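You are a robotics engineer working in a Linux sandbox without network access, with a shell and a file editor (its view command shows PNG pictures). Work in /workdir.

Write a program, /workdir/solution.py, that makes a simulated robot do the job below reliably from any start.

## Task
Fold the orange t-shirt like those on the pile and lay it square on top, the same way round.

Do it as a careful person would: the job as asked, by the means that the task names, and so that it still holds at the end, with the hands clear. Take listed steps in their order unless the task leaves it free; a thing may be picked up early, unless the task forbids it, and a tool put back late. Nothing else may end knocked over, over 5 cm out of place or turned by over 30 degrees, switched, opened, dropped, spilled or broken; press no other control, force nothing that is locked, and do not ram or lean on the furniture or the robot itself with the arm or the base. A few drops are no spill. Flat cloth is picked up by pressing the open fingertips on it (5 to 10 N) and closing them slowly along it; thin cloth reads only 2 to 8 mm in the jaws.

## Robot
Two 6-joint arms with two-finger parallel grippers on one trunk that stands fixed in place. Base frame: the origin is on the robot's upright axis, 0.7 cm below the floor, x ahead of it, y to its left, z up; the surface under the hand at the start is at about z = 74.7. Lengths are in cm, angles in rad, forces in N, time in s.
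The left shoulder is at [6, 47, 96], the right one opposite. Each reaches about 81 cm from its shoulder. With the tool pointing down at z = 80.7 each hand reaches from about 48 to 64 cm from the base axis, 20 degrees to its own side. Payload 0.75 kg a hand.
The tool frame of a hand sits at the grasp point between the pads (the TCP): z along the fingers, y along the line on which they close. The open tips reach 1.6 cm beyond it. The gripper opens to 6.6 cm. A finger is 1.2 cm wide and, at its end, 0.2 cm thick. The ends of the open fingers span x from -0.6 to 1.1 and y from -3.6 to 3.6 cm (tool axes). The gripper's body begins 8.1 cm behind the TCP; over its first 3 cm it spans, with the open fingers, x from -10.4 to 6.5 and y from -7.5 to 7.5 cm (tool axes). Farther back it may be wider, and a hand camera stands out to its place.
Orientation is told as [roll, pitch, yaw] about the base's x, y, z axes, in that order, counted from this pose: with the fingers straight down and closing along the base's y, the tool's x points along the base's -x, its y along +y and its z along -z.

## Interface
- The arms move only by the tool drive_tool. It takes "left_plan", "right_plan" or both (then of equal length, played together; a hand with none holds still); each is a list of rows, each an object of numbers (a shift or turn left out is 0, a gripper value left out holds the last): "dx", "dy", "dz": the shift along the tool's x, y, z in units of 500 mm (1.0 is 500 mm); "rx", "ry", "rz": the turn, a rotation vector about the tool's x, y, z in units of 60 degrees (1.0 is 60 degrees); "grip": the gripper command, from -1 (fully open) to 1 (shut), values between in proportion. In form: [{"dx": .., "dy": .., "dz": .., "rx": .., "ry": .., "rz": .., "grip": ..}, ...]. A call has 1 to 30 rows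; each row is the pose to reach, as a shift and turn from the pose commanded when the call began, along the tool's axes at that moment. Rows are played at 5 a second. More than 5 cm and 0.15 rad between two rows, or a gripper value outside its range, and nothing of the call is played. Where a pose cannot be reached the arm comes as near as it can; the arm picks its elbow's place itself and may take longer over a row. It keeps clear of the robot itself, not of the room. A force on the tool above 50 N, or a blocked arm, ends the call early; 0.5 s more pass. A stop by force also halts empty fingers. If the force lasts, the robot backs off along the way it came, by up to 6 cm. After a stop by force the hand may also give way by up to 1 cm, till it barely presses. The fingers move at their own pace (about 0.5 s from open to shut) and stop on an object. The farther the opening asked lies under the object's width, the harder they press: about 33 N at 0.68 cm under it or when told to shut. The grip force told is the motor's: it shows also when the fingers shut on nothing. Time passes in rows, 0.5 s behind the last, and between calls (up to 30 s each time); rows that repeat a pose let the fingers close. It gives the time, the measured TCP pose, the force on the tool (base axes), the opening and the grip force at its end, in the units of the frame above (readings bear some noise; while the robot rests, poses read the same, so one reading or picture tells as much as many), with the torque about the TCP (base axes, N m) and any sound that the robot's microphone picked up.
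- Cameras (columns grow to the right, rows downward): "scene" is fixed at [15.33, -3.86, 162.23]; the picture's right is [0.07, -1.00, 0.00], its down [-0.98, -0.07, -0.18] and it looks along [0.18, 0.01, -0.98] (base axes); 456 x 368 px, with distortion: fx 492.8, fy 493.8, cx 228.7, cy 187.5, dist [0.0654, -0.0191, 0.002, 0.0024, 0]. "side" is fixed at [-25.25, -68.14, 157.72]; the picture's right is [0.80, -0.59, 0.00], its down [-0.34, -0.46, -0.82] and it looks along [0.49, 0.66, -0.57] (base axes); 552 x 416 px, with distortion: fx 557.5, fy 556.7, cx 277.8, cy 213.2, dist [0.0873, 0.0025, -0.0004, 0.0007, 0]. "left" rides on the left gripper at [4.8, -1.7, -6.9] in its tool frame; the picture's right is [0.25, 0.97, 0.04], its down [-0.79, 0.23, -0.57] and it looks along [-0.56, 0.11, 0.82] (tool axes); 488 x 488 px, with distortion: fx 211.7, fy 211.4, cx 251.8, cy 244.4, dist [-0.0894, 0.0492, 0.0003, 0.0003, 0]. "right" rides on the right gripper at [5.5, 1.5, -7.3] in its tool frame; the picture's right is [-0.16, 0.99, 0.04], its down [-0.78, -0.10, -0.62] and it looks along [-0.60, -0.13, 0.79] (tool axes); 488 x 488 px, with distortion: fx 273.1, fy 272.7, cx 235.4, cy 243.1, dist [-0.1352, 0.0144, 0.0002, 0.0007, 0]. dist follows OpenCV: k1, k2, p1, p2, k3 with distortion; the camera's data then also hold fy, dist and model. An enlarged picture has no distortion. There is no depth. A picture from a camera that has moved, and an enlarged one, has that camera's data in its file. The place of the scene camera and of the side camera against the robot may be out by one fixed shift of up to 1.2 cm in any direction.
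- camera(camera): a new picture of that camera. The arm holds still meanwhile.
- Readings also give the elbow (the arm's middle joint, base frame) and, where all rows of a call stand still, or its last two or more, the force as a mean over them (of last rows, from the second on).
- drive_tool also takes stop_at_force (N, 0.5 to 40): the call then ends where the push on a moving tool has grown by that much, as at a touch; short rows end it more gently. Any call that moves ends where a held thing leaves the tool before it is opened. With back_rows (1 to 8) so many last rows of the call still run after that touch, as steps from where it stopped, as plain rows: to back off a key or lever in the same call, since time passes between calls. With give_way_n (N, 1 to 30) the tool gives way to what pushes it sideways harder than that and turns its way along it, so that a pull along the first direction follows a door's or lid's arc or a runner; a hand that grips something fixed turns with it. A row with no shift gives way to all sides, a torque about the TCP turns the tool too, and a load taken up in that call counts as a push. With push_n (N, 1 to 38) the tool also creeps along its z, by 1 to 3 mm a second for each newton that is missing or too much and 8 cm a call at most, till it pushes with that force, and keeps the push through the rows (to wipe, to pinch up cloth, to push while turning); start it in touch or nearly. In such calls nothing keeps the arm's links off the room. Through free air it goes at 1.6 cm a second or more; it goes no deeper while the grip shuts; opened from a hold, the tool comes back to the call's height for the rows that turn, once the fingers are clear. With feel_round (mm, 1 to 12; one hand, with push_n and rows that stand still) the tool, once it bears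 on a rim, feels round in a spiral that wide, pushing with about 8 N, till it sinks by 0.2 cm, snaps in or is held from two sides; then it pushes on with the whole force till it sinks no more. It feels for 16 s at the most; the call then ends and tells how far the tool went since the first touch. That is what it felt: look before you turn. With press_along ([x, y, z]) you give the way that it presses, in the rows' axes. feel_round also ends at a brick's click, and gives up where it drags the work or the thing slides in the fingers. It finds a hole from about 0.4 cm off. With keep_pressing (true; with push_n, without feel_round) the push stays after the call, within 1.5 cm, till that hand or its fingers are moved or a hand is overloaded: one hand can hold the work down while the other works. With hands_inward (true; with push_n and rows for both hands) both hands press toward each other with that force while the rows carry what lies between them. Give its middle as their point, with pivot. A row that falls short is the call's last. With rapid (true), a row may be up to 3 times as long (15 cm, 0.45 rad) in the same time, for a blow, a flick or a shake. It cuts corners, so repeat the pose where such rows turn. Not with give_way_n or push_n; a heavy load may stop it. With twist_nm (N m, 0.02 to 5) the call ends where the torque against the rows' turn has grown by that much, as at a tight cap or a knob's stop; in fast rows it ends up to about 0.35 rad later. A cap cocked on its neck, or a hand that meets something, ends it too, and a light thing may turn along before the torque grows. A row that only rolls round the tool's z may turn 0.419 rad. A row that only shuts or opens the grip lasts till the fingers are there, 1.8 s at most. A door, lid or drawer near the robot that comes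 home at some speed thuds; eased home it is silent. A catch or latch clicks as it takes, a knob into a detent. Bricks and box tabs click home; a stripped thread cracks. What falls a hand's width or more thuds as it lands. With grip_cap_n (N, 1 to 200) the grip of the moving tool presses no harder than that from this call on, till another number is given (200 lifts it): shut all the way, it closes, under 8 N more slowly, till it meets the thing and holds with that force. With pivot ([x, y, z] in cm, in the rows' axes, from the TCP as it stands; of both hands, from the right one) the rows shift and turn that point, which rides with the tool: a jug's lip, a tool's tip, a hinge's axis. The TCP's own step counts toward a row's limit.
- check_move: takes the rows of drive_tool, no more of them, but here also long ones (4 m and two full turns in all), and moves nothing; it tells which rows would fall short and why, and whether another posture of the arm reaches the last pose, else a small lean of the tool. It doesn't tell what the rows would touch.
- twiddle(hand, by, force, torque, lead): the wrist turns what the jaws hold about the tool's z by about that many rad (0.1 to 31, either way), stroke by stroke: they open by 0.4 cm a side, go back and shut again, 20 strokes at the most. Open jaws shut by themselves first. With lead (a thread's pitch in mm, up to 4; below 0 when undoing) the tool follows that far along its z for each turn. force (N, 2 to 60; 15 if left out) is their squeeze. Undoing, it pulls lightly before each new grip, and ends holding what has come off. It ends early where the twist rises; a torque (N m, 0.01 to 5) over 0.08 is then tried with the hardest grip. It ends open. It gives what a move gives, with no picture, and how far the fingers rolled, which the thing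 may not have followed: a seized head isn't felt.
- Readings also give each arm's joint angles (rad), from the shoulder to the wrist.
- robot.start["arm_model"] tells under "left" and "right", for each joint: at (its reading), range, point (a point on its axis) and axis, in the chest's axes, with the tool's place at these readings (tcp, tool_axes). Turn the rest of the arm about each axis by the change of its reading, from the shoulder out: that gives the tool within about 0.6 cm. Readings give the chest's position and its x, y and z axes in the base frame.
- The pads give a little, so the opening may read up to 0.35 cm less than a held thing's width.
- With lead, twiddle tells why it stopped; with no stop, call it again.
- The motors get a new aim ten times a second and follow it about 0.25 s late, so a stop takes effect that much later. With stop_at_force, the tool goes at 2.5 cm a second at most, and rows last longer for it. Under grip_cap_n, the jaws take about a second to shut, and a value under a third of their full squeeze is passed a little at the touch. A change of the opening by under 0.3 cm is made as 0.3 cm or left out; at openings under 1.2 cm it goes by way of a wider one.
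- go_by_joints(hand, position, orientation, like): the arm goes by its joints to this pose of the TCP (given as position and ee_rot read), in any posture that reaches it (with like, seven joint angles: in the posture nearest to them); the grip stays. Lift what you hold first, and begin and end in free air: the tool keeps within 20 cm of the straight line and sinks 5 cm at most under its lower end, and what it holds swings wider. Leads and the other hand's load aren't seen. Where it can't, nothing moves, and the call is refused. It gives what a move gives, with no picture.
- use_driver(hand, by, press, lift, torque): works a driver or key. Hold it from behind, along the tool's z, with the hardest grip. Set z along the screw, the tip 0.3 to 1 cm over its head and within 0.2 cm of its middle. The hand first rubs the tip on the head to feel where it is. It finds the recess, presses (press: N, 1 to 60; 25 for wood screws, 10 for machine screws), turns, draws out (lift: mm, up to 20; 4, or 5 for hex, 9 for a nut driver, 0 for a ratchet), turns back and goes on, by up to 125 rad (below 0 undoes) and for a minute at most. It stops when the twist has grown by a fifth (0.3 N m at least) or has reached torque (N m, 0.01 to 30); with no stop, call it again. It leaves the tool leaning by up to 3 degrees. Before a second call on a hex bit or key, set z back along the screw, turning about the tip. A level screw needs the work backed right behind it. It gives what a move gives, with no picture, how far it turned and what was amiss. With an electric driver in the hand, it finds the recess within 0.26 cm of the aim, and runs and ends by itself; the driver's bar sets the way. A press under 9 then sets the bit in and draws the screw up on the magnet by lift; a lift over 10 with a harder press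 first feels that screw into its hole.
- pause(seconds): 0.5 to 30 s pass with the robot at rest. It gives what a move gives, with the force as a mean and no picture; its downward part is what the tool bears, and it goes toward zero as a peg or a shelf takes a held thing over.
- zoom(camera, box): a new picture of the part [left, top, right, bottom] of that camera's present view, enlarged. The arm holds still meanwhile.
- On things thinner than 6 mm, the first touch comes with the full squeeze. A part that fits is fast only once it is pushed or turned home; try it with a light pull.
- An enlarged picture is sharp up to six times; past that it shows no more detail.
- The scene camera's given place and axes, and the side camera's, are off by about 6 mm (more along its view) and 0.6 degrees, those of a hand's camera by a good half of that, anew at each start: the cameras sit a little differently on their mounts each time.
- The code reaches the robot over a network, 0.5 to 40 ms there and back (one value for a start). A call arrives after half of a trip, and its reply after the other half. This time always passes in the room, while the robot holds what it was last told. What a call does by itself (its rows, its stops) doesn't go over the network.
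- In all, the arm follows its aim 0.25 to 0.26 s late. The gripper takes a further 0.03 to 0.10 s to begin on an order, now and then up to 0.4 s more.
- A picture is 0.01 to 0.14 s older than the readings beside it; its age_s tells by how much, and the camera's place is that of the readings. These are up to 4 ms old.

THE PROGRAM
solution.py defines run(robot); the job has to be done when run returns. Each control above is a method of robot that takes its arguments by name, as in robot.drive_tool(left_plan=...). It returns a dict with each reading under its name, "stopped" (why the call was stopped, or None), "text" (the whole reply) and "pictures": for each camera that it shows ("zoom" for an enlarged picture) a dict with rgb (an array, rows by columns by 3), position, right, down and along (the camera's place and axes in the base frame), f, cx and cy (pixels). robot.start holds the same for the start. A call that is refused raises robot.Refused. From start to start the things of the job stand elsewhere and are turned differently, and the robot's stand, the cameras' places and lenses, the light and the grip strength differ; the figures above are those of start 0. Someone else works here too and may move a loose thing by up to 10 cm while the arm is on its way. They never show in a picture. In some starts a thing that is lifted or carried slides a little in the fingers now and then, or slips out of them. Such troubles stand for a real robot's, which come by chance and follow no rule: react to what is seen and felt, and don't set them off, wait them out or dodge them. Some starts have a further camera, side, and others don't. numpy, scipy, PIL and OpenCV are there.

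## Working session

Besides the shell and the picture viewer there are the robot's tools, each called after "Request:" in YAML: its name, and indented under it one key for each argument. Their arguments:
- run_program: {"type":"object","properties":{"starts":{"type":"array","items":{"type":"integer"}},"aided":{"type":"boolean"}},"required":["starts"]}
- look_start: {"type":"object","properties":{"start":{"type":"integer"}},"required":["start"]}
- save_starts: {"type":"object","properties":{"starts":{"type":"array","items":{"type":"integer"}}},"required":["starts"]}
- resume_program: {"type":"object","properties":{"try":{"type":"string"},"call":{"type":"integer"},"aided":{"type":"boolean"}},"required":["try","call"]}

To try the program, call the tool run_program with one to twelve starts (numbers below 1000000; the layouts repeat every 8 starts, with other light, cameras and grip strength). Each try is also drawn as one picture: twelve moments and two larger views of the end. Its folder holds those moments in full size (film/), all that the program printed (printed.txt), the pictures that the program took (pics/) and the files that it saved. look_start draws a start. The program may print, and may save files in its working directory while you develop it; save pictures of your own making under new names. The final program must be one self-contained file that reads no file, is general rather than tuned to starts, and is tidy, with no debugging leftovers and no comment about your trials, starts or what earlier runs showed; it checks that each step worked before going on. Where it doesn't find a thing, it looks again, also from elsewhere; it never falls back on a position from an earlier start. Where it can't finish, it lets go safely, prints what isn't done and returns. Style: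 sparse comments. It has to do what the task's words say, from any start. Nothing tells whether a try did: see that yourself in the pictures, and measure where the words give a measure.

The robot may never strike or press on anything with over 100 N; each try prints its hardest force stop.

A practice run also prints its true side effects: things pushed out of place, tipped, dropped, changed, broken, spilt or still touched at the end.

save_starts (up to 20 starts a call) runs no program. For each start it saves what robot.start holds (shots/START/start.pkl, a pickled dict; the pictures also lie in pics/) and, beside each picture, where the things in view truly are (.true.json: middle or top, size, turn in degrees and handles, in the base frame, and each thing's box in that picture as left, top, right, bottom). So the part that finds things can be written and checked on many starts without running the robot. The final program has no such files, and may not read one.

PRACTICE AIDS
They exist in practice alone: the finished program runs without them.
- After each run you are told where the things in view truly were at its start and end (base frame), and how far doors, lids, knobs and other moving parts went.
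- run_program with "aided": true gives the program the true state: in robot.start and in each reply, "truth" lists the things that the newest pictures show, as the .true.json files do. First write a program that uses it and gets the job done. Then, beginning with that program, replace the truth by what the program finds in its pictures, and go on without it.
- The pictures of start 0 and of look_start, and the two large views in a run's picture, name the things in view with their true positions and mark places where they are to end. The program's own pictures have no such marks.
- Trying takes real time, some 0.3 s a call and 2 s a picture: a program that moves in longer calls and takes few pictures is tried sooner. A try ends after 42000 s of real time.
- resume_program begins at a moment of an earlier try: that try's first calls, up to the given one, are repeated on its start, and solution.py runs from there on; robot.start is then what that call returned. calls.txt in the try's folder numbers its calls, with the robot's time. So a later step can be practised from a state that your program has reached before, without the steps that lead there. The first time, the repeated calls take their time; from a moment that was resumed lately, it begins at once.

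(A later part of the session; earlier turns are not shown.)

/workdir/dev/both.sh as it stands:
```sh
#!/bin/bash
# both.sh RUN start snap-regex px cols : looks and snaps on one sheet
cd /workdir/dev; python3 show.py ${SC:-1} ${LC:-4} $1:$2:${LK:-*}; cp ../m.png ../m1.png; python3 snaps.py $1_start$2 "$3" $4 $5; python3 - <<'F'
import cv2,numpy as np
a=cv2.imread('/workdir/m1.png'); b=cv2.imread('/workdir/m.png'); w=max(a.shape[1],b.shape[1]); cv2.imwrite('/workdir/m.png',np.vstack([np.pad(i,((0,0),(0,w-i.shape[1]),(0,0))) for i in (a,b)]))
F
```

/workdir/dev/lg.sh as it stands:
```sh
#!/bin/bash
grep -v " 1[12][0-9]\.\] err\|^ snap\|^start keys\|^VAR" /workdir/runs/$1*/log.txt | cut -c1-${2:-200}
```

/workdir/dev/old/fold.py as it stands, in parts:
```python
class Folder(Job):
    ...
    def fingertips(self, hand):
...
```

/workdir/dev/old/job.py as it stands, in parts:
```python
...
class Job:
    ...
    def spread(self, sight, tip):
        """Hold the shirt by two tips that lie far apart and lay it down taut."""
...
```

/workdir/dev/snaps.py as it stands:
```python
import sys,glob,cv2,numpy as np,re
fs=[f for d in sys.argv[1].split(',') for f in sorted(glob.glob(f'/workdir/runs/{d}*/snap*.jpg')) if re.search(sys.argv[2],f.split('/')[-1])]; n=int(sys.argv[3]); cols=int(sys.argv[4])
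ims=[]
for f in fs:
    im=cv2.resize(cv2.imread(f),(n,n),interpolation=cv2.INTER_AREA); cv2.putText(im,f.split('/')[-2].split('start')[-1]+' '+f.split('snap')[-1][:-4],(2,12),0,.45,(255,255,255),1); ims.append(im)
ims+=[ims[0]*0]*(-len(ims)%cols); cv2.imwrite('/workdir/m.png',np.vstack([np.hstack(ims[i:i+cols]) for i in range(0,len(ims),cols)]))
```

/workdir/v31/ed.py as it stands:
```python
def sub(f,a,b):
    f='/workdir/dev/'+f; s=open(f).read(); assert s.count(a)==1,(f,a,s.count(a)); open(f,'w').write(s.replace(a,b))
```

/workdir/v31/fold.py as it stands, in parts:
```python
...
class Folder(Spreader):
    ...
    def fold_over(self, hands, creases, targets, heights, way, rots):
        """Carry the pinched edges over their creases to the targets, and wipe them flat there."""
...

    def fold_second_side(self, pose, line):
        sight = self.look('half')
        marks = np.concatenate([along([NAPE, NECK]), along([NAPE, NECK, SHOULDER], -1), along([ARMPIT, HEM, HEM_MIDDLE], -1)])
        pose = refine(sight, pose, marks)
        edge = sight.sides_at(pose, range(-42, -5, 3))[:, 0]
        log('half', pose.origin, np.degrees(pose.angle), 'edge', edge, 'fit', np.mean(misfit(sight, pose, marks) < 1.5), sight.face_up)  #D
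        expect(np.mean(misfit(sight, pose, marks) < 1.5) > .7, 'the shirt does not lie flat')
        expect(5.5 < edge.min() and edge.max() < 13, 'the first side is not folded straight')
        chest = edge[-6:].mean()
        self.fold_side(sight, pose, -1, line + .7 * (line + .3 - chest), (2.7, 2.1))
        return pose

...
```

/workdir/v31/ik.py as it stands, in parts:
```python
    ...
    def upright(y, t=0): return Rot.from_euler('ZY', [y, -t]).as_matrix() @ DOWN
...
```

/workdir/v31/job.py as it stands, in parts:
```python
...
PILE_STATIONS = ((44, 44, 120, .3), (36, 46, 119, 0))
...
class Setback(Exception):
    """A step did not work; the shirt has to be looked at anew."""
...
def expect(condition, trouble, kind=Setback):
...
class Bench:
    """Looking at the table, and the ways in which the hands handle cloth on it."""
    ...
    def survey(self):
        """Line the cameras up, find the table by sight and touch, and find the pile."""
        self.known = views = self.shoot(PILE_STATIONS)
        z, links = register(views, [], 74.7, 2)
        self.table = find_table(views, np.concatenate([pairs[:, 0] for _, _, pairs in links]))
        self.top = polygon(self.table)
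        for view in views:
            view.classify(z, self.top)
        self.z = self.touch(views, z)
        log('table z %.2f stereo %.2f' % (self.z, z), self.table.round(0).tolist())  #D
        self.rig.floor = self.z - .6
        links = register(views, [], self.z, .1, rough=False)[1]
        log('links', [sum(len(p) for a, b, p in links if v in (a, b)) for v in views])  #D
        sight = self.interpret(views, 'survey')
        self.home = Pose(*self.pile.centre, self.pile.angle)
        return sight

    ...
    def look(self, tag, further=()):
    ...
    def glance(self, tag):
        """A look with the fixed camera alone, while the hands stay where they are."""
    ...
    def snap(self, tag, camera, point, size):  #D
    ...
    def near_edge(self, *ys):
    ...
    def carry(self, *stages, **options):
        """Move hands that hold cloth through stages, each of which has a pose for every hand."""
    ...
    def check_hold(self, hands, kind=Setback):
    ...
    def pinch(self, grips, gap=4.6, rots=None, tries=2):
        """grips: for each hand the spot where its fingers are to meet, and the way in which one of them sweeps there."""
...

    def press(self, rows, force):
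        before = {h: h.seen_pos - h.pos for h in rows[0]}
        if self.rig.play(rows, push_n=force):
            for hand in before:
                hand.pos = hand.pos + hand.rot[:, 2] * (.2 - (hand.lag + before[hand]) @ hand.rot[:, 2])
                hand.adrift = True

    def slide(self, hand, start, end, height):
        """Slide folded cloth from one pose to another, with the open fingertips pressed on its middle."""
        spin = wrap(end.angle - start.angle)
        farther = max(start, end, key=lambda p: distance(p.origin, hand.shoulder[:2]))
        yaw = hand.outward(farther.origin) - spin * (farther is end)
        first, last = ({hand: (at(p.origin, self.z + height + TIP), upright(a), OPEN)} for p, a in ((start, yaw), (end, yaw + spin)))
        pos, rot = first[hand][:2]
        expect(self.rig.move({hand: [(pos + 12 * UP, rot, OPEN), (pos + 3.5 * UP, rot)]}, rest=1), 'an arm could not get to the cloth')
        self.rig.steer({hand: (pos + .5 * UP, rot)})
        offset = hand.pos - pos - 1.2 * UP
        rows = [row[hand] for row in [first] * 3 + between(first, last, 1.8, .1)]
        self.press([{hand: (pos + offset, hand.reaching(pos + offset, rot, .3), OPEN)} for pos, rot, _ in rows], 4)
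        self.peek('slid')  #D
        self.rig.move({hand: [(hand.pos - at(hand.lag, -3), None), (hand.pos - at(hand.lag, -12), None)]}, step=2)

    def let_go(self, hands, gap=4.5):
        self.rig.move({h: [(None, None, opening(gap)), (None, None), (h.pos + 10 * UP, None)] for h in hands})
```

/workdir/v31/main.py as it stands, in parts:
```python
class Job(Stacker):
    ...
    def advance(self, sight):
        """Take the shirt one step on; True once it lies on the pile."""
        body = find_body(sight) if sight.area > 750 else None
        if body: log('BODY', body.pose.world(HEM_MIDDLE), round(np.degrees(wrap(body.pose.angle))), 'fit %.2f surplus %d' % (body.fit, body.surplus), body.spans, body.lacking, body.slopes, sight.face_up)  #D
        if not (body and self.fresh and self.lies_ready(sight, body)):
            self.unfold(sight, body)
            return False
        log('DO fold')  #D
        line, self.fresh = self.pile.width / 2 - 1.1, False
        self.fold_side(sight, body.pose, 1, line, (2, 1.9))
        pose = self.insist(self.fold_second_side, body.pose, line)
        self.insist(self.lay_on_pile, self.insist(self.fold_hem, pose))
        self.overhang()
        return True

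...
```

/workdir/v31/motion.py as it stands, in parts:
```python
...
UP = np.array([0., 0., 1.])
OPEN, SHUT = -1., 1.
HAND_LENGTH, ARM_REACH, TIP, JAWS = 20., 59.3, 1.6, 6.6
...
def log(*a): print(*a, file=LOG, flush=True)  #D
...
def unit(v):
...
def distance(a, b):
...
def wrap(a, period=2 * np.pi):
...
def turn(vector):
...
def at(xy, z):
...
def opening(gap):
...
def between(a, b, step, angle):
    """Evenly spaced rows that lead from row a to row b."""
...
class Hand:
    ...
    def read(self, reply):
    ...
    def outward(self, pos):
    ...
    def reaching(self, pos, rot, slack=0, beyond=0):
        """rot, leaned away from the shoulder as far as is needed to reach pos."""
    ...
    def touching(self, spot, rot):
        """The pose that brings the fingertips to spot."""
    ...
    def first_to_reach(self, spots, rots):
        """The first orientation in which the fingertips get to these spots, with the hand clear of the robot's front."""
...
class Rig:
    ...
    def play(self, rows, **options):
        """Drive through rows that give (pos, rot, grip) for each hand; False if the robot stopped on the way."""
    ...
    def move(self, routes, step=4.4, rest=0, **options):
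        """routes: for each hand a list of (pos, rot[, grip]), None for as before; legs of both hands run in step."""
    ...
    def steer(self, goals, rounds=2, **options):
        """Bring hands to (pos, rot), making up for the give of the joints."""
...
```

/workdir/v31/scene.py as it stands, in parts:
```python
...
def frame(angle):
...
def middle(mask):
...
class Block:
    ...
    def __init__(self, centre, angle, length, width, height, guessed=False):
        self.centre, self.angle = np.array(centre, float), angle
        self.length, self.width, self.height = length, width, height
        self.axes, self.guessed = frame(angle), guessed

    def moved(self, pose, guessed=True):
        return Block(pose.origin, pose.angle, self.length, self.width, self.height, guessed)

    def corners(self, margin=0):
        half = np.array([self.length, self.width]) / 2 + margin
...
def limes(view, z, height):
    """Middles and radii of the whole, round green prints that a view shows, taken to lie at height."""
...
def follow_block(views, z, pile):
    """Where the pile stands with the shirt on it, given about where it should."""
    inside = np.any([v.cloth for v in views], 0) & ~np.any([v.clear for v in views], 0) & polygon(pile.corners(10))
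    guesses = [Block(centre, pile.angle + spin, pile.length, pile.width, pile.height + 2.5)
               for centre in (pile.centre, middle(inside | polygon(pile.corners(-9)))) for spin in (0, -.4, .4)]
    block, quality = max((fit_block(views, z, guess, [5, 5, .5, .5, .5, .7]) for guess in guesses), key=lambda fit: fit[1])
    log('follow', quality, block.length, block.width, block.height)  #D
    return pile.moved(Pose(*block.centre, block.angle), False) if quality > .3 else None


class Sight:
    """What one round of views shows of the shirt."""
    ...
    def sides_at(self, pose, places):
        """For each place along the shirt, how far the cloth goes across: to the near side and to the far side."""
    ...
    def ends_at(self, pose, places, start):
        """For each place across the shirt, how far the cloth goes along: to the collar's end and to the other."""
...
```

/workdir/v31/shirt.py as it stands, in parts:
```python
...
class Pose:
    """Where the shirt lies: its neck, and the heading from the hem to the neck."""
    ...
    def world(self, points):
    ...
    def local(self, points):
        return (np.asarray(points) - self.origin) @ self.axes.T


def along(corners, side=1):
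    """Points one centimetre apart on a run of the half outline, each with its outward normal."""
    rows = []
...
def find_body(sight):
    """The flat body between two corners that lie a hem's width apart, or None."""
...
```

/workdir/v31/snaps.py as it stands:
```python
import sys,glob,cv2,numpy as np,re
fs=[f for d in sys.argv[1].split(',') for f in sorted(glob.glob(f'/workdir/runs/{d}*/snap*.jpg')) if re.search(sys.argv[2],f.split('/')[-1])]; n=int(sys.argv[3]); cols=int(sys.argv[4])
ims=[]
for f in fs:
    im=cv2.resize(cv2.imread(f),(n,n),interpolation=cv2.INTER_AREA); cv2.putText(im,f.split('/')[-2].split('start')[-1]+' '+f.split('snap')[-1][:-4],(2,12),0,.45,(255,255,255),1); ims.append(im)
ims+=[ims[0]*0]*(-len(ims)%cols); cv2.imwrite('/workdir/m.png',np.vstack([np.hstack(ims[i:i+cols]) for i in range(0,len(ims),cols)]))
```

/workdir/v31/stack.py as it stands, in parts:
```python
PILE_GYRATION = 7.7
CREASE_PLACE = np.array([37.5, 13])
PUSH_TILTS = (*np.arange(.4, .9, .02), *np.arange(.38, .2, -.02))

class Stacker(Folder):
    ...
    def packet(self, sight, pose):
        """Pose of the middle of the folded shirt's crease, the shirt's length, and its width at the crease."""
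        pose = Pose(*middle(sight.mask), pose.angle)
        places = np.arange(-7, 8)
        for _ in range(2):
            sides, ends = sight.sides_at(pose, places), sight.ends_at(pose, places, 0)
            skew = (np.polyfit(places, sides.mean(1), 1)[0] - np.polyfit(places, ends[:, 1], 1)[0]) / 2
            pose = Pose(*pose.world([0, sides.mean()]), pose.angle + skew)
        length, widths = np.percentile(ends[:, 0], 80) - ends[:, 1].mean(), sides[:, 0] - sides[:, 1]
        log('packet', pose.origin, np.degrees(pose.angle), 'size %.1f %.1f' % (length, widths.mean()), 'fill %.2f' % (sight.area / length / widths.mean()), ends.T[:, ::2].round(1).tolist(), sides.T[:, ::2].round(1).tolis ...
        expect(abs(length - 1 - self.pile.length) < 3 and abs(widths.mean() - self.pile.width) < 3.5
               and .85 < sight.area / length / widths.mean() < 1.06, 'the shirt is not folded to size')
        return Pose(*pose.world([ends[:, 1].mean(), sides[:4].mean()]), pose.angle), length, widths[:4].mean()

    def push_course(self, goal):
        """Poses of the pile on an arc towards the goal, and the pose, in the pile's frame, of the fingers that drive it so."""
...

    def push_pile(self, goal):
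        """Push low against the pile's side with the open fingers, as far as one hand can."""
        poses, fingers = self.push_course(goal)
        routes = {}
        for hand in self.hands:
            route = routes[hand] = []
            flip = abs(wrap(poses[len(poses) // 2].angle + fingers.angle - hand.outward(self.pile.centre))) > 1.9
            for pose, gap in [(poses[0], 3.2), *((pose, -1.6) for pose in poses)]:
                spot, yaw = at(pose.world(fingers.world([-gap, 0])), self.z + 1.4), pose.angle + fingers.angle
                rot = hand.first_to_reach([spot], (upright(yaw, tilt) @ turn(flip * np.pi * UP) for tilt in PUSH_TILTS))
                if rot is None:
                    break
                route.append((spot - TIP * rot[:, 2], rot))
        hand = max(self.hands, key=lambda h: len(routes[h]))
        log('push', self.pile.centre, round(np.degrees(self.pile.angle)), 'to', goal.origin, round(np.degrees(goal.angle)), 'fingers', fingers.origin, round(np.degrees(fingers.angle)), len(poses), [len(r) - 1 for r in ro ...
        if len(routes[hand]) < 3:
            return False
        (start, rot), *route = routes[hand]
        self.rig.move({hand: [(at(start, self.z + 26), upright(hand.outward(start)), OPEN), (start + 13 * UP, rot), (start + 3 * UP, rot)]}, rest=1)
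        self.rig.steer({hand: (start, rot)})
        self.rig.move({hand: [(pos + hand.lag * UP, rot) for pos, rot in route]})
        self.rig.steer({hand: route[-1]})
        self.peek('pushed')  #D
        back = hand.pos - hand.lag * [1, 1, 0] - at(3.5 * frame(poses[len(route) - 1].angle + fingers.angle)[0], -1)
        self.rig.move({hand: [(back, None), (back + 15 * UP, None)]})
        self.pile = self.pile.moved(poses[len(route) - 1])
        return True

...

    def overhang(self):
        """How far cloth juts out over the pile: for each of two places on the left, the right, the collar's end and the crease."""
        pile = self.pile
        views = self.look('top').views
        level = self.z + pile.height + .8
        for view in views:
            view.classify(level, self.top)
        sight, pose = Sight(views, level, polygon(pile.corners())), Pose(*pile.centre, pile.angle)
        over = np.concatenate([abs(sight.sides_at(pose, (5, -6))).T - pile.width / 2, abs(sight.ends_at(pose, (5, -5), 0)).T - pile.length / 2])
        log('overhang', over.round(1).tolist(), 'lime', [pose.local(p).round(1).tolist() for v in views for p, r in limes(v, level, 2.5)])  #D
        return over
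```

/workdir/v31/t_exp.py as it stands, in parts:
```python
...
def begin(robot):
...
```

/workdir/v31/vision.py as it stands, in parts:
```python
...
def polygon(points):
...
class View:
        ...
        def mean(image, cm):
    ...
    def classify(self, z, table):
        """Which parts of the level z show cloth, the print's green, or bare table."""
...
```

```bash
cd /workdir/dev; python3 - <<'E'
from ed import sub
import re
sub('scene.py','''        self.axes, self.guessed = frame(angle), guessed
''','''        self.axes, self.guessed = frame(angle), guessed

    @property
    def pose(self):
        return Pose(*self.centre, self.angle)
''')
sub('scene.py','pile.moved(Pose(*block.centre, block.angle), False)','pile.moved(block.pose, False)')
sub('job.py','self.home = Pose(*self.pile.centre, self.pile.angle)','self.home = self.pile.pose')
sub('shirt.py','''        return (np.asarray(points) - self.origin) @ self.axes.T
''','''        return (np.asarray(points) - self.origin) @ self.axes.T

    def shifted(self, ahead, aside=0, spin=0):
        return Pose(*self.world([ahead, aside]), self.angle + spin)
''')
sub('job.py','''    def press(self, rows, force):
        before = {h: h.seen_pos - h.pos for h in rows[0]}
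        if self.rig.play(rows, push_n=force):''','''    def press(self, rows, force, **options):
        before = {h: h.seen_pos - h.pos for h in rows[0]}
        if self.rig.play(rows, push_n=force, **options):''')
s=open('job.py').read()
a=s.index('    def slide(self'); b=s.index('    def let_go')
s=s[:a]+'''    def stroke(self, hand, rows, force, **options):
        """Set the fingertips down and keep them pressed through these rows."""
        pos, rot, grip = rows[0]
        expect(self.rig.move({hand: [(pos + 12 * UP, rot, grip), (pos + 3.5 * UP, rot)]}, rest=1), 'an arm could not get to the cloth')
        self.rig.steer({hand: (pos + .5 * UP, rot)})
        offset = hand.pos - pos - min(.3 * force, 1.2) * UP
        self.press([{hand: (pos + offset, hand.reaching(pos + offset, rot, .3), grip)} for pos, rot, _ in rows[:1] * 3 + rows[1:]], force, **options)

    def lift_off(self, hands):
        self.rig.move({h: [(h.pos - at(h.lag, -3), None), (h.pos - at(h.lag, -12), None)] for h in hands}, step=2)

    def slide(self, hand, start, end, height, twist=0):
        """Slide folded cloth from one pose to another and twist it there, with the open fingertips pressed on its middle."""
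        spin = wrap(end.angle - start.angle)
        farther = max(start, end, key=lambda p: distance(p.origin, hand.shoulder[:2]))
        yaw = hand.outward(farther.origin) - spin * (farther is end) - twist / 2
        first, last = ((at(p.origin, self.z + height + TIP), upright(a), OPEN) for p, a in ((start, yaw), (end, yaw + spin)))
        rows = [first] + [row[hand] for row in between({hand: first}, {hand: last}, 1.8, .1)]
        if twist:
            rows += [(last[0], upright(yaw + spin + share * twist), OPEN) for share in (*np.linspace(0, 1.13, 11), 1.13, 1.05)]
        self.stroke(hand, rows, 3 if twist else 4)
        self.lift_off([hand])

'''+s[b:]
open('job.py','w').write(s)

s=open('stack.py').read()
a=s.index('    def push_pile'); b=s.index('    def overhang')
s=s[:a]+'''    def push_route(self, hand, poses, fingers):
        """Poses of the hand for as much of that course as it can reach."""
        route = []
        flip = abs(wrap(poses[len(poses) // 2].angle + fingers.angle - hand.outward(self.pile.centre))) > 1.9
        for pose, gap in [(poses[0], 2.8), *((pose, -1.6) for pose in poses)]:
            spot, yaw = at(pose.world(fingers.world([-gap, 0])), self.z + 1.4), pose.angle + fingers.angle
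            rot = hand.first_to_reach([spot], (upright(yaw, tilt) @ turn(flip * np.pi * UP) for tilt in PUSH_TILTS))
            if rot is None:
                break
            route.append((spot - TIP * rot[:, 2], rot))
        return route

    def push_pile(self, goal, whole=False):
        """Push low against the pile's side with the open fingers, as far as one hand can; False if none can."""
        poses, fingers = self.push_course(goal)
        hand, route = max(((h, self.push_route(h, poses, fingers)) for h in self.hands), key=lambda choice: len(choice[1]))
        log('push', self.pile.centre, round(np.degrees(self.pile.angle)), 'to', goal.origin, round(np.degrees(goal.angle)), 'fingers', fingers.origin, round(np.degrees(fingers.angle)), len(poses), hand.name, len(route) - 1)  #D
        if len(route) <= (len(poses) if whole else min(len(poses), 3)):
            return False
        (start, rot), *route = route
        self.rig.move({hand: [(at(start, self.z + 26), upright(hand.outward(start)), OPEN), (start + 13 * UP, rot), (start + 3 * UP, rot)]}, rest=1)
        self.rig.steer({hand: (start, rot)})
        self.rig.move({hand: [(pos + hand.lag * UP, rot) for pos, rot in route]})
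        self.rig.steer({hand: route[-1]})
        back = hand.pos - hand.lag * [1, 1, 0] - at(3.5 * frame(poses[len(route) - 1].angle + fingers.angle)[0], -1)
        self.rig.move({hand: [(back, None), (back + 15 * UP, None)]})
        self.pile = self.pile.moved(poses[len(route) - 1])
        return True

    def slide_pile(self, goal):
        pile = self.pile
        beyond = Pose(*goal.origin + 2.5 * unit(goal.origin - pile.centre), goal.angle + .1 * wrap(goal.angle - pile.angle))
        self.slide(self.right, pile.pose, beyond, pile.height + 2 * self.covered)
        self.pile = pile.moved(goal)

    def make_room(self, sight):
        """Slide the pile aside if it stands where the shirt is to be spread."""
        for _ in range(3):
            if self.pile_edge < -28.5:
                break
            self.slide_pile(Pose(max(self.pile.centre[0], self.near_edge(-30, -50) + 13), -43, 0))
            sight = self.look('room', PILE_STATIONS)
        return sight

    def pile_at(self, pose, within, angle):
        return distance(pose.origin, self.pile.centre) < within and abs(wrap(pose.angle - self.pile.angle)) < angle

    def return_pile(self):
        """Bring the pile back to where it stood; where no hand reaches all the way, the left passes it to the right."""
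        for _ in range(6):
            if self.pile_at(self.home, 2.2, .3):
                break
            x, y = self.pile.centre
            pushed = self.covered and distance(self.home.origin, self.pile.centre) > 1.5 and (
                self.push_pile(self.home, whole=y > -18) or (y > -20 and self.push_pile(Pose(min(x, 40), -22.5, 0))))
            if not pushed:
                self.slide_pile(self.home)
            self.look('pushed', PILE_STATIONS)
        log('home', self.home.origin, np.degrees(self.home.angle))  #D
        return self.pile_at(self.home, 4.5, .45)

    def bring_together(self, pose):
        """Slide the folded shirt, its open end towards the robot, and the pile side by side."""
        place = Pose(max(self.near_edge(3, 23) + 15, 41), 13.5, np.pi)
        stand = Pose(max(self.near_edge(-2, -32) + 12.5, 40), -12, 0)
        for _ in range(5):
            pose, length = self.packet(self.look('packet', PILE_STATIONS if self.pile.centre[1] < -20 else ()), pose)
            spin = wrap(place.angle - pose.angle)
            shirt_there, pile_there = distance(pose.origin, place.origin) < 2.5 and abs(spin) < .25, self.pile_at(stand, 2.5, .2)
            if shirt_there and pile_there:
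                return pose, length
            if not shirt_there:
                twist = spin % (2 * np.pi) * (abs(spin) > 2)
                goal = Pose(*place.origin + unit(place.origin - pose.origin), pose.angle if twist else place.angle + .1 * spin)
                self.slide(self.left, pose, goal, 2.2, twist)
                pose = place
            if not pile_there:
                self.slide_pile(stand)
        raise Setback('the shirt and the pile could not be brought together')

    def holding(self, pose, ahead, height, lean=0):
        """Poses of both hands, back to back, on either side of a point that lies ahead of the pose."""
        return {h: h.touching(at(pose.world([ahead, h.side * self.span / 2]), self.z + height),
                              turn(-lean * at(pose.axes[1], 0)) @ upright(pose.angle + 1.45 * h.side, -.2)) for h in self.hands}

    def drape(self, end, drop):
        """Hang the shirt before the pile's edge and draw it over, till the hands stand at the end pose."""
        top, front = self.pile.height, -self.pile.length / 2 - 2 - self.pile.pose.local(end.origin)[0]
        self.carry(self.holding(end, front, top + drop + 5), step=2.5)
        self.rig.steer(self.holding(end, front, top + drop - 4), step=2, rest=1)
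        self.peek('above')  #D
        for ahead, height in ((-9, drop - 4), (-3, drop - 8), (0, 2.8)):
            self.check_hold(self.hands)
            self.rig.steer(self.holding(end, ahead, top + height), 1 + (ahead == 0), step=1.5)
        self.check_hold(self.hands)

    def lay_on_pile(self, pose):
        """The shirt hangs from its open end; drawn over the pile, it comes to lie face up."""
        pose, length = self.bring_together(pose)
        pile, drop, self.span = self.pile, length - HOLD, 11
        grip = pose.shifted(length / 2 - HOLD, 0, np.pi)
        self.pinch({h: (grip.world([0, h.side * self.span / 2]), grip.axes[0]) for h in self.hands}, HOLD,
                   {h: rot for h, (_, rot) in self.holding(grip, 0, 0, .15).items()}, tries=1)
        tips = grip.local([h.fingertips[:2] for h in self.hands])
        log('tips', tips.round(1).tolist())  #D
        self.span += .7
        self.carry(*(self.holding(grip, ahead, height) for ahead, height in ((2, 7), (7, 15), (8, drop + 12))), step=2)
        self.peek('lifted')  #D
        end = pile.pose.shifted(length / 2 - HOLD - 1.1, tips[:, 1].mean())
        for tolerance in (.8, 1, 1.2, 1.6):
            self.drape(end, drop)
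            self.peek('lain')  #D
            ahead, aside = self.misplacement(length)
            if max(abs(ahead) - .4, abs(aside)) < tolerance:
                break
            self.carry(*(self.holding(end, back, pile.height + height) for back, height in ((-4, drop - 6), (-10, drop + 4))), step=2)
            end = end.shifted(-ahead, -.15 * aside, np.clip(.07 * aside, -.25, .25))
            drop -= ahead
        else:
            raise Setback('the shirt does not come to lie square')
        self.covered = True
        wiped = self.holding(end, 9.5, pile.height + 2.2)
        self.rig.move({h: [(None, None, opening(3)), (pos + h.lag, rot)] for h, (pos, rot) in wiped.items()}, step=1)
        self.peek('lain')  #D
        self.lift_off(self.hands)

    def top_of_pile(self, views):
        """How far cloth juts out over the pile's left, right, collar end and crease, at a few places each; and where the print lies."""
        pile, level = self.pile, self.z + self.pile.height + .8
        for view in views:
            view.classify(level, self.top)
        sight = Sight(views, level, polygon(pile.corners()))
        sides, ends = sight.sides_at(pile.pose, (-7, -4.5, 1, 6)), sight.ends_at(pile.pose, (-6, -2, 2, 6), 0)
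        prints = [pile.pose.local(spot) for view in views for spot, _ in limes(view, level, 1.5)]
        over = np.concatenate([abs(sides.T) - pile.width / 2, abs(ends.T) - pile.length / 2])
        log('overhang', over.round(1).tolist(), 'lime', np.round(prints, 1).tolist())  #D
        return over, np.median(prints, 0) if prints else None

    def misplacement(self, length):
        """How far ahead and how far to the left the shirt's chest lies while the hands still hold it."""
        over, lime = self.top_of_pile(self.glance('lain').views)
        expect(lime is not None, 'the print does not show on top')
        return lime[0] - length / 2 + PRINT_DEPTH, (lime[1] + np.mean(over[0, :2] - over[1, :2])) / 2

    def take_off_pile(self):
        hand, pile = self.right, self.pile
        rot = hand.reaching(at(pile.centre, self.z + pile.height + TIP), upright(hand.outward(pile.centre)))
        pos = at(pile.centre, self.z + pile.height + 2) - TIP * rot[:, 2]
        self.stroke(hand, [(pos, rot, opening(gap)) for gap in (*np.linspace(4, 0, 7), 0)], 3)
        self.peek('lifted')  #D
        self.carry({hand: (pos + 12 * UP, rot)}, step=2)
        self.peek('lifted')  #D
        self.carry({hand: (pos + 40 * UP, rot)})
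        self.peek('lifted')  #D
'''
s=s.replace('''CREASE_PLACE = np.array([37.5, 13])
''','''HOLD = 6.5
PRINT_DEPTH = 17
''').replace("*np.arange(.38, .2, -.02)","*np.arange(.38, .08, -.02)")
s=s.replace('''"""Pose of the middle of the folded shirt's crease, the shirt's length, and its width at the crease."""''','''"""Pose of the folded shirt's middle, and its length."""''')
s=s.replace("return Pose(*pose.world([ends[:, 1].mean(), sides[:4].mean()]), pose.angle), length, widths[:4].mean()","return pose.shifted(ends[:, 1].mean() + length / 2), length")
s=s.replace("pose = Pose(*pose.world([0, sides.mean()]), pose.angle + skew)","pose = pose.shifted(0, sides.mean(), skew)")
open('stack.py','w').write(s)
sub('job.py',"grip)} for pos, rot, _ in rows[:1] * 3","grip)} for pos, rot, grip in rows[:1] * 3")

sub('fold.py','''    def fold_second_side''','''    def smooth_sleeve(self, pose, sign):
        """Stroke a turned-back cuff outwards while the other hand holds the chest down."""
        hand, other = self.hands[::sign]
        self.stroke(other, [(*other.touching(at(pose.world([-15, -7 * sign]), self.z), upright(other.outward(pose.origin))), SHUT)], 8, keep_pressing=True)
        path = pose.world(np.linspace([-12.5, 10.5 * sign], [-16, 27 * sign], 12))
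        self.stroke(hand, [(*hand.touching(at(xy, self.z + .3), upright(pose.angle)), SHUT) for xy in path], 2)
        self.lift_off([hand])
        self.lift_off([other])

    def fold_sleeve(self, sight, pose, sign, line, height):
        """The sleeve is taken as near to the shoulder as the hand can carry it over."""
        hand, way = self.hands[sign < 0], -sign * pose.axes[1]
        places = np.arange(-9.5, -19, -.5)
        edges = sign * sight.sides_at(pose, places)[:, int(sign < 0)]
        for place, edge in zip(places, edges):
            flap = min(edge - 3.2, 20.5) - line
            spot, crease, target = (pose.world([[place - .4 * i, sign * (line + (1 - i) * flap)]]) for i in range(3))
            if edge > edges.max() - 3 and distance(target[0], hand.shoulder[:2]) < 72:
                break
        log('sleeve', sign, pose.local(spot), line, target)  #D
        self.pinch({hand: (spot[0], way)}, gap=5)
        self.fold_over([hand], crease, target, height, way, [upright(2 * pose.angle - hand.yaw, .5)])

    def fold_corner(self, sight, pose, sign, line, height):
        hand, way = self.hands[sign < 0], -sign * pose.axes[1]
        place = sight.ends_at(pose, [10 * sign], -35)[0, 1] + 3.5
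        edge = sign * sight.sides_at(pose, [place])[0, int(sign < 0)]
        spot, crease, target = (pose.world([[place - .2 * i, sign * (line + (1 - i) * (edge - 2.8 - line))]]) for i in range(3))
        log('corner', sign, pose.local(spot), line, target)  #D
        self.pinch({hand: (spot[0], way)}, gap=4.6)
        self.fold_over([hand], crease, target, height, way, [turn(.45 * sign * at(pose.axes[0], 0)) @ upright(pose.angle)])

    def fold_second_side''')
sub('main.py','''        self.overhang()
''','''        self.top_of_pile(self.look('top').views)
''')
E
cat > exp.py <<'E'
def main(robot):
    job, sight = begin(robot); L, R = job.hands; rig = job.rig; z = job.z
    def peek(tag):
        h = min(job.hands, key=lambda h: h.pos[2])
        if tag in ('over', 'wiped'): job.snap(tag, h.name, h.fingertips, 22)
        else: Bench.peek(job, tag)
    job.peek = peek
    body = find_body(sight); pose = body.pose; line = job.pile.width / 2 + .1
    job.smooth_sleeve(pose, -1)
    sight = job.look('swept'); body = find_body(sight); pose = body.pose; log(body.spans)
    job.fold_corner(sight, pose, 1, line - 1.5, 1.9); sight = job.look('corner')
    job.fold_sleeve(sight, pose, 1, line, 2); sight = job.look('half')
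    job.fold_sleeve(sight, pose, -1, line, 2.5); sight = job.look('sleeve')
    job.fold_corner(sight, pose, -1, line - 1.5, 1.9); sight = job.look('strip')
    log(sight.sides_at(pose, range(-44, -3, 4)).T)
E
python3 mkknown.py 041 91 10; ./build.sh motion vision scene shirt job unfold fold stack main known shim exp; python3 t_exp.py f; tail -5 /tmp/mock/log.txt
```

```text
1571 ../solution.py
LOOK 14 strip area 1648 [] [49, 39, 0] 0.5 real 26
 slabs []
[[ 16.6  16.7  16.7  16.9  16.9  16.9  21.7  24.8  23.8  18.8  13.3]
 [-16.6 -16.6 -16.8 -16.8 -16.9 -17.  -21.7 -24.8 -23.9 -18.8 -13.2]]
real 25.74066925048828
```

Request:
resume_program:
  try: "041_start91"
  call: 197
  aided: true

```text
start 91: the program ran to its end; ended at 370 s after 198 calls; force stops 0; side effects: none; picture: runs/044_start91/film.png
truly, at the start (base frame, cm): orange t-shirt middle [43.2, -4.3, 77.4], its own corners (two of the hem, then the upper outer ends) [[35.9, -6.6, 74.2], [41.8, -4.7, 75.2], [45.5, -12.7, 74.1], [37.5, 5.4, 74.1]], the middle of its top edge [54.5, -9.6, 74.7], 17% lying open; folded orange t-shirt middle [47.0, -44.6, 78.9]; folded orange t-shirt middle [46.4, -44.6, 76.9]
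truly, at the end (base frame, cm): orange t-shirt middle [50.4, 3.0, 75.0], its own corners (two of the hem, then the upper outer ends) [[27.5, -1.7, 75.7], [26.9, 3.0, 75.8], [59.6, 13.4, 75.9], [64.6, 3.3, 75.6]], the middle of its top edge [72.4, 5.5, 74.3], 52% lying open
```

```bash
cd /workdir/dev; ./lg.sh 044 150 | grep -v "slabs\|^pile" | head -90; SC=1.1 LC=6 ./both.sh 044 91 . 247 8
```

```text
  l t232.7 (1s) cmd [ 37.5  20.  120. ] err [ 0.1 -0.1 -0.8] F [-3.3  4.4 -3.4] gap 6.61 
  r t232.7 (1s) cmd [ 37.5 -20.  120. ] err [ 0.3 -0.2 -0.7] F [-6.3 -7.7 -8.8] gap 6.35 
LOOK 1 survey area 1629 [[26.7, -15.9, 74.8], [25.1, 14.1, 74.4], [57.6, 17.0, 74.1], [67.0, -12.6, 75.9]] [72.3, 5.4, 74.3] 0.89 real 810
  l t242.9 (3s) cmd [56.4 10.3 79.1] err [-0.7  0.2 -1.3] F [-8.9  5.9  2.7] gap 0.00 
  l t243.6 (1s) cmd [57.2 10.  77.4] err [-0.8  0.1 -1.1] F [-3.1  0.4  2.1] gap 0.00 
  l t244.8 (6s) cmd [57.2 10.  76.2] err [-0.1 -0.3 -0.4] F [-1.1 -0.8 10.1] gap 0.00 {'push_n': 8, 'keep_pressing': True}
  r t248.5 (26s) cmd [60.2 -7.4 79.3] err [ 0.  -0.4 -1.1] F [-13.8  -9.5   2.4] gap 0.00 
  r t249.3 (5s) cmd [60.2 -7.  77.4] err [-0.1 -0.5 -1.3] F [-11.4  -9.8   2.4] gap 0.00 
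  r t250.4 (8s) cmd [60.2 -7.4 75.5] err [-0. -0. -0.] F [-12.2  -8.6   5.8] gap 0.00 {'push_n': 2}
  ! None ['right hand out of reach, approached as far as the arm can: row 3 (row 3: joint 2 at its end (1 is at the shoulder); short by 0.0 cm and 0.0
  r t252.5 (13s) cmd [60.2 -7.4 87.5] err [-0.3 -0.2 -2.5] F [-1.  -1.8 -4.2] gap 0.00 
  l t254.4 (7s) cmd [57.1  9.7 88.5] err [-0.5  0.3 -4.4] F [ 7.5 -5.8 -3.2] gap 0.00 
  l t263.5 (1s) cmd [ 37.5  20.  120. ] err [ 0.2  0.1 -0.7] F [-6.5  5.7 -6.6] gap 6.61 
  r t263.5 (1s) cmd [ 37.5 -20.  120. ] err [ 0.2 -0.1 -0.9] F [-4.7 -4.3 -5.9] gap 6.61 
LOOK 2 swept area 1625 [[26.7, -15.9, 74.8], [25.1, 14.4, 74.3], [57.6, 17.0, 74.1], [67.0, -12.6, 75.9]] [72.3, 5.3, 74.3] 0.88 real 893
[19.43 20.8 ]
corner 1 [[-43.2  13.3]] 8.987033248356736 [[28.41  5.25]]
pinch left [28.07 13.87] -85 [0. 0. 5.]
  l t269.6 (3s) cmd [27.7 18.2 79.8] err [-0.2  0.3 -0.3] F [1.  0.  2.3] gap 4.52 
  l t270.4 (2s) cmd [28.1 15.9 76.8] err [-0.5  0.8 -0.4] F [-2.8  3.6  2.5] gap 4.52 
  l t271.1 (3s) cmd [28.4 15.4 77. ] err [-0.4  0.7 -0.5] F [-2.7  4.   2.5] gap 4.52 
  l t273.6 (16s) cmd [28.6 13.1 77. ] err [ 0.   0.5 -1.3] F [-2.   5.3  9.5] gap 0.23 {'push_n': 6}
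  l t274.9 (10s) cmd [28.3  8.3 81.6] err [-0.3  0.6 -1. ] F [-2.8  6.7  1.1] gap 0.23 
  l t275.7 (5s) cmd [28.6  8.3 82.3] err [-0.5  0.5 -1.1] F [-3.2  6.1  0.9] gap 0.23 
over [[-0.2, -0.1, 5.7]]
  l t276.6 (6s) cmd [28.9  5.6 79.9] err [-0.2  0.7 -1. ] F [-3.8  9.1  1.6] gap 0.23 
over [[0.3, 0.2, 3.5]]
  l t277.6 (5s) cmd [28.7  3.9 78.3] err [-0.2  0.7 -1.1] F [-4.9 10.3  2.2] gap 0.23 
over [[0.0, 0.0, 1.8]]
  l t279.6 (11s) cmd [29.1 -1.1 78.9] err [-0.2  0.6 -1.2] F [-4.2 11.   3. ] gap 2.52 
  l t280.8 (4s) cmd [29.1 -1.1 88.9] err [-0.2  0.6 -3. ] F [ 0.2 -0.9 -3.3] gap 2.52 
  l t289.8 (1s) cmd [ 37.5  20.  120. ] err [ 0.1  0.1 -1. ] F [-0.6  2.6 -1. ] gap 6.61 
  r t289.8 (1s) cmd [ 37.5 -20.  120. ] err [ 0.1 -0.1 -0.8] F [-7.7 -7.1 -8.8] gap 6.61 
LOOK 5 corner area 1425 [[26.8, -16.2, 74.8], [26.2, 2.4, 76.4], [56.8, 15.4, 74.1], [67.0, -12.6, 75.9]] [72.1, 5.5, 74.5] 0.78 real 974
sleeve 1 [[-9.5 14.7]] 10.487033248356736 [[61.45  9.7 ]]
pinch left [61.52 18.16] -85 [  0. -14.   5.]
  l t295.8 (3s) cmd [60.5 22.6 79.7] err [-0.5  0.1 -0.6] F [0.7 0.4 3.2] gap 4.90 
  l t296.5 (3s) cmd [61.3 20.5 77.1] err [-1.   0.2 -0.9] F [-9.5  5.1  2.7] gap 4.90 
  l t297.2 (5s) cmd [61.7 20.4 77.4] err [-1.   0.1 -1.1] F [-11.9   5.3   1.8] gap 4.90 
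  l t299.8 (19s) cmd [61.9 17.9 77.4] err [ 0.1  0.8 -1.3] F [-10.6   6.7   8.3] gap 0.20 {'push_n': 6}
  l t301.1 (11s) cmd [60.8 13.1 82. ] err [-0.9  0.2 -3.1] F [11.9 -8.7 -2.5] gap 0.20 
  l t302.0 (6s) cmd [61.6 13.7 84.5] err [-1.2 -0.  -3.7] F [ 1.1 -0.5 -4.8] gap 0.20 
over [[-0.3, -0.1, 5.3]]
  l t303.1 (7s) cmd [61.9 11.1 82.5] err [-0.6  0.3 -1.7] F [-11.    9.3   1.6] gap 0.20 
over [[0.5, 0.4, 5.3]]
  l t304.0 (6s) cmd [61.3  9.3 79.2] err [-0.5  0.4 -1.2] F [0.9 0.1 1.6] gap 0.20 
over [[0.2, 0.0, 2.5]]
  l t306.0 (13s) cmd [61.7  4.3 79.8] err [-0.6  0.6 -2. ] F [-9.5  9.3  3.6] gap 2.52 
  l t307.2 (8s) cmd [61.7  4.3 89.8] err [-0.6  0.4 -3.7] F [ 4.2 -3.5 -2.8] gap 2.52 
  l t315.8 (1s) cmd [ 37.5  20.  120. ] err [ 0.4  0.1 -0.8] F [-0.4  1.3 -0.9] gap 6.61 
  r t315.8 (1s) cmd [ 37.5 -20.  120. ] err [ 0.  -0.2 -0.7] F [-7.3 -7.4 -9. ] gap 6.61 
LOOK 8 half area 1266 [[26.8, -16.2, 74.8], [26.8, 3.0, 75.8], [59.6, 13.4, 75.9], [67.0, -12.6, 75.9]] [72.4, 5.3, 74.3] 0.7 real 1070
sleeve -1 [[-11. -17.]] 10.487033248356736 [[60.83 -0.64]]
pinch right [ 62.75 -13.55] 95 [  0. -22.   5.]
  r t321.8 (3s) cmd [ 62.2 -18.1  79.6] err [-0.3 -0.2 -0.8] F [ 0.  -0.5  2.2] gap 4.90 
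  r t322.6 (3s) cmd [ 62.3 -15.9  77.1] err [-0.3 -0.8 -1.2] F [-11.   -6.3   4.1] gap 4.90 
  r t323.3 (6s) cmd [ 62.3 -15.3  77.5] err [-0.3 -0.8 -1.4] F [-11.7  -7.8   3.4] gap 4.90 
  r t325.8 (22s) cmd [ 62.1 -12.8  77.5] err [ 0.8 -1.  -1.7] F [-12.6  -9.6   8.1] gap 0.32 {'push_n': 6}
  r t327.6 (15s) cmd [60.5 -6.2 84.6] err [-0.2 -0.8 -3.7] F [11.4  8.8 -3.3] gap 0.32 
  r t328.6 (9s) cmd [61.2 -6.4 87.4] err [-0.5 -0.2 -4. ] F [-1.9 -1.  -3.6] gap 0.32 
over [[-0.3, 0.5, 8.0]]
  r t329.7 (10s) cmd [60.7 -2.9 83.9] err [-0.  -0.6 -2.1] F [-11.5 -11.7   1.6] gap 0.32 
over [[0.5, -0.4, 6.5]]
  r t330.9 (8s) cmd [59.8 -0.3 79.8] err [-0.  -0.7 -1.8] F [-5.7 -8.5  4.7] gap 0.32 
over [[-0.0, -0.2, 2.8]]
  r t332.2 (8s) cmd [59.6  2.  80.4] err [ 0.2 -0.5 -1.4] F [2.6 2.8 2.6] gap 2.52 
  r t333.4 (8s) cmd [59.6  2.  90.4] err [ 0.1 -0.6 -4.2] F [ 0.5 -1.3 -4.7] gap 2.52 
  l t342.0 (1s) cmd [ 37.5  20.  120. ] err [ 0.2  0.2 -0.6] F [-6.4  5.  -7.1] gap 6.61 
  r t342.0 (1s) cmd [ 37.5 -20.  120. ] err [ 0.1 -0.1 -0.5] F [-7.6 -6.6 -9.6] gap 6.61 
LOOK 11 sleeve area 1021 [[29.9, -16.6, 75.5], [27.0, 2.7, 75.8], [59.6, 13.5, 75.9], [64.6, 3.3, 75.6]] [72.4, 5.5, 74.3] 0.57 real 1179
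corner -1 [[-43.1 -14. ]] 8.987033248356736 [[29.25 -3.36]]
pinch right [ 30.51 -13.32] 95 [0. 0. 5.]
  r t347.9 (2s) cmd [ 30.9 -17.6  79.8] err [ 0.1 -0.3 -0.3] F [2.9 0.6 2.8] gap 4.52 
  r t348.6 (1s) cmd [ 30.6 -15.3  76.8] err [-0.5 -0.6 -0.4] F [-4.4 -4.5  2.5] gap 4.52 
  r t349.3 (5s) cmd [ 31.2 -15.   76.9] err [-0.6 -0.3 -0.5] F [-4.7 -4.2  1.3] gap 4.52 
  r t351.9 (21s) cmd [ 31.  -12.7  76.9] err [ 0.3 -0.6 -1.2] F [-3.5 -7.   7.7] gap 0.35 {'push_n': 6}
  r t353.5 (14s) cmd [29.5 -7.  82.2] err [-0.1 -0.4 -1. ] F [-4.8 -9.9  1.4] gap 0.32 
  r t354.2 (6s) cmd [29.9 -7.3 83. ] err [-0.5 -0.3 -1.6] F [-2.4 -3.2 -0.4] gap 0.32 
over [[-0.4, 0.1, 5.9]]
  r t355.1 (8s) cmd [29.9 -4.1 80.6] err [-0.  -0.5 -1.2] F [ -5.4 -10.5   1.5] gap 0.32 
over [[0.4, -0.2, 4.0]]
  r t356.1 (8s) cmd [29.2 -2.2 78.5] err [ 0.  -0.4 -1.1] F [ -5.4 -13.2   1.3] gap 0.32 
over [[0.0, 0.0, 1.9]]
  r t358.1 (16s) cmd [28.8  2.8 79.1] err [ 0.1 -0.6 -1.1] F [ -5.2 -14.7   2.3] gap 2.52 
  r t359.4 (10s) cmd [28.8  2.8 89.1] err [ 0.2 -0.5 -2.6] F [ 2.9  4.9 -3. ] gap 2.52 
  l t368.2 (1s) cmd [ 37.5  20.  120. ] err [-0.   0.2 -0.6] F [-5.9  5.8 -7.4] gap 6.61 
  r t368.2 (1s) cmd [ 37.5 -20.  120. ] err [-0.  -0.1 -0.4] F [-6.6 -6.9 -8.7] gap 6.61 
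LOOK 14 strip area 920 [[27.5, -1.7, 75.7], [26.9, 3.0, 75.8], [59.6, 13.4, 75.9], [64.6, 3.3, 75.6]] [72.4, 5.5, 74.3] 0.52 real 1289
[[  8.5   9.1   9.7  10.4  10.9  10.7  10.2  10.1  10.3   8.5   7.4]
 [ -8.7  -8.9  -9.5 -10.2 -10.5 -10.9 -10.8 -10.6 -10.5 -10.6  -9.9]]
6
```

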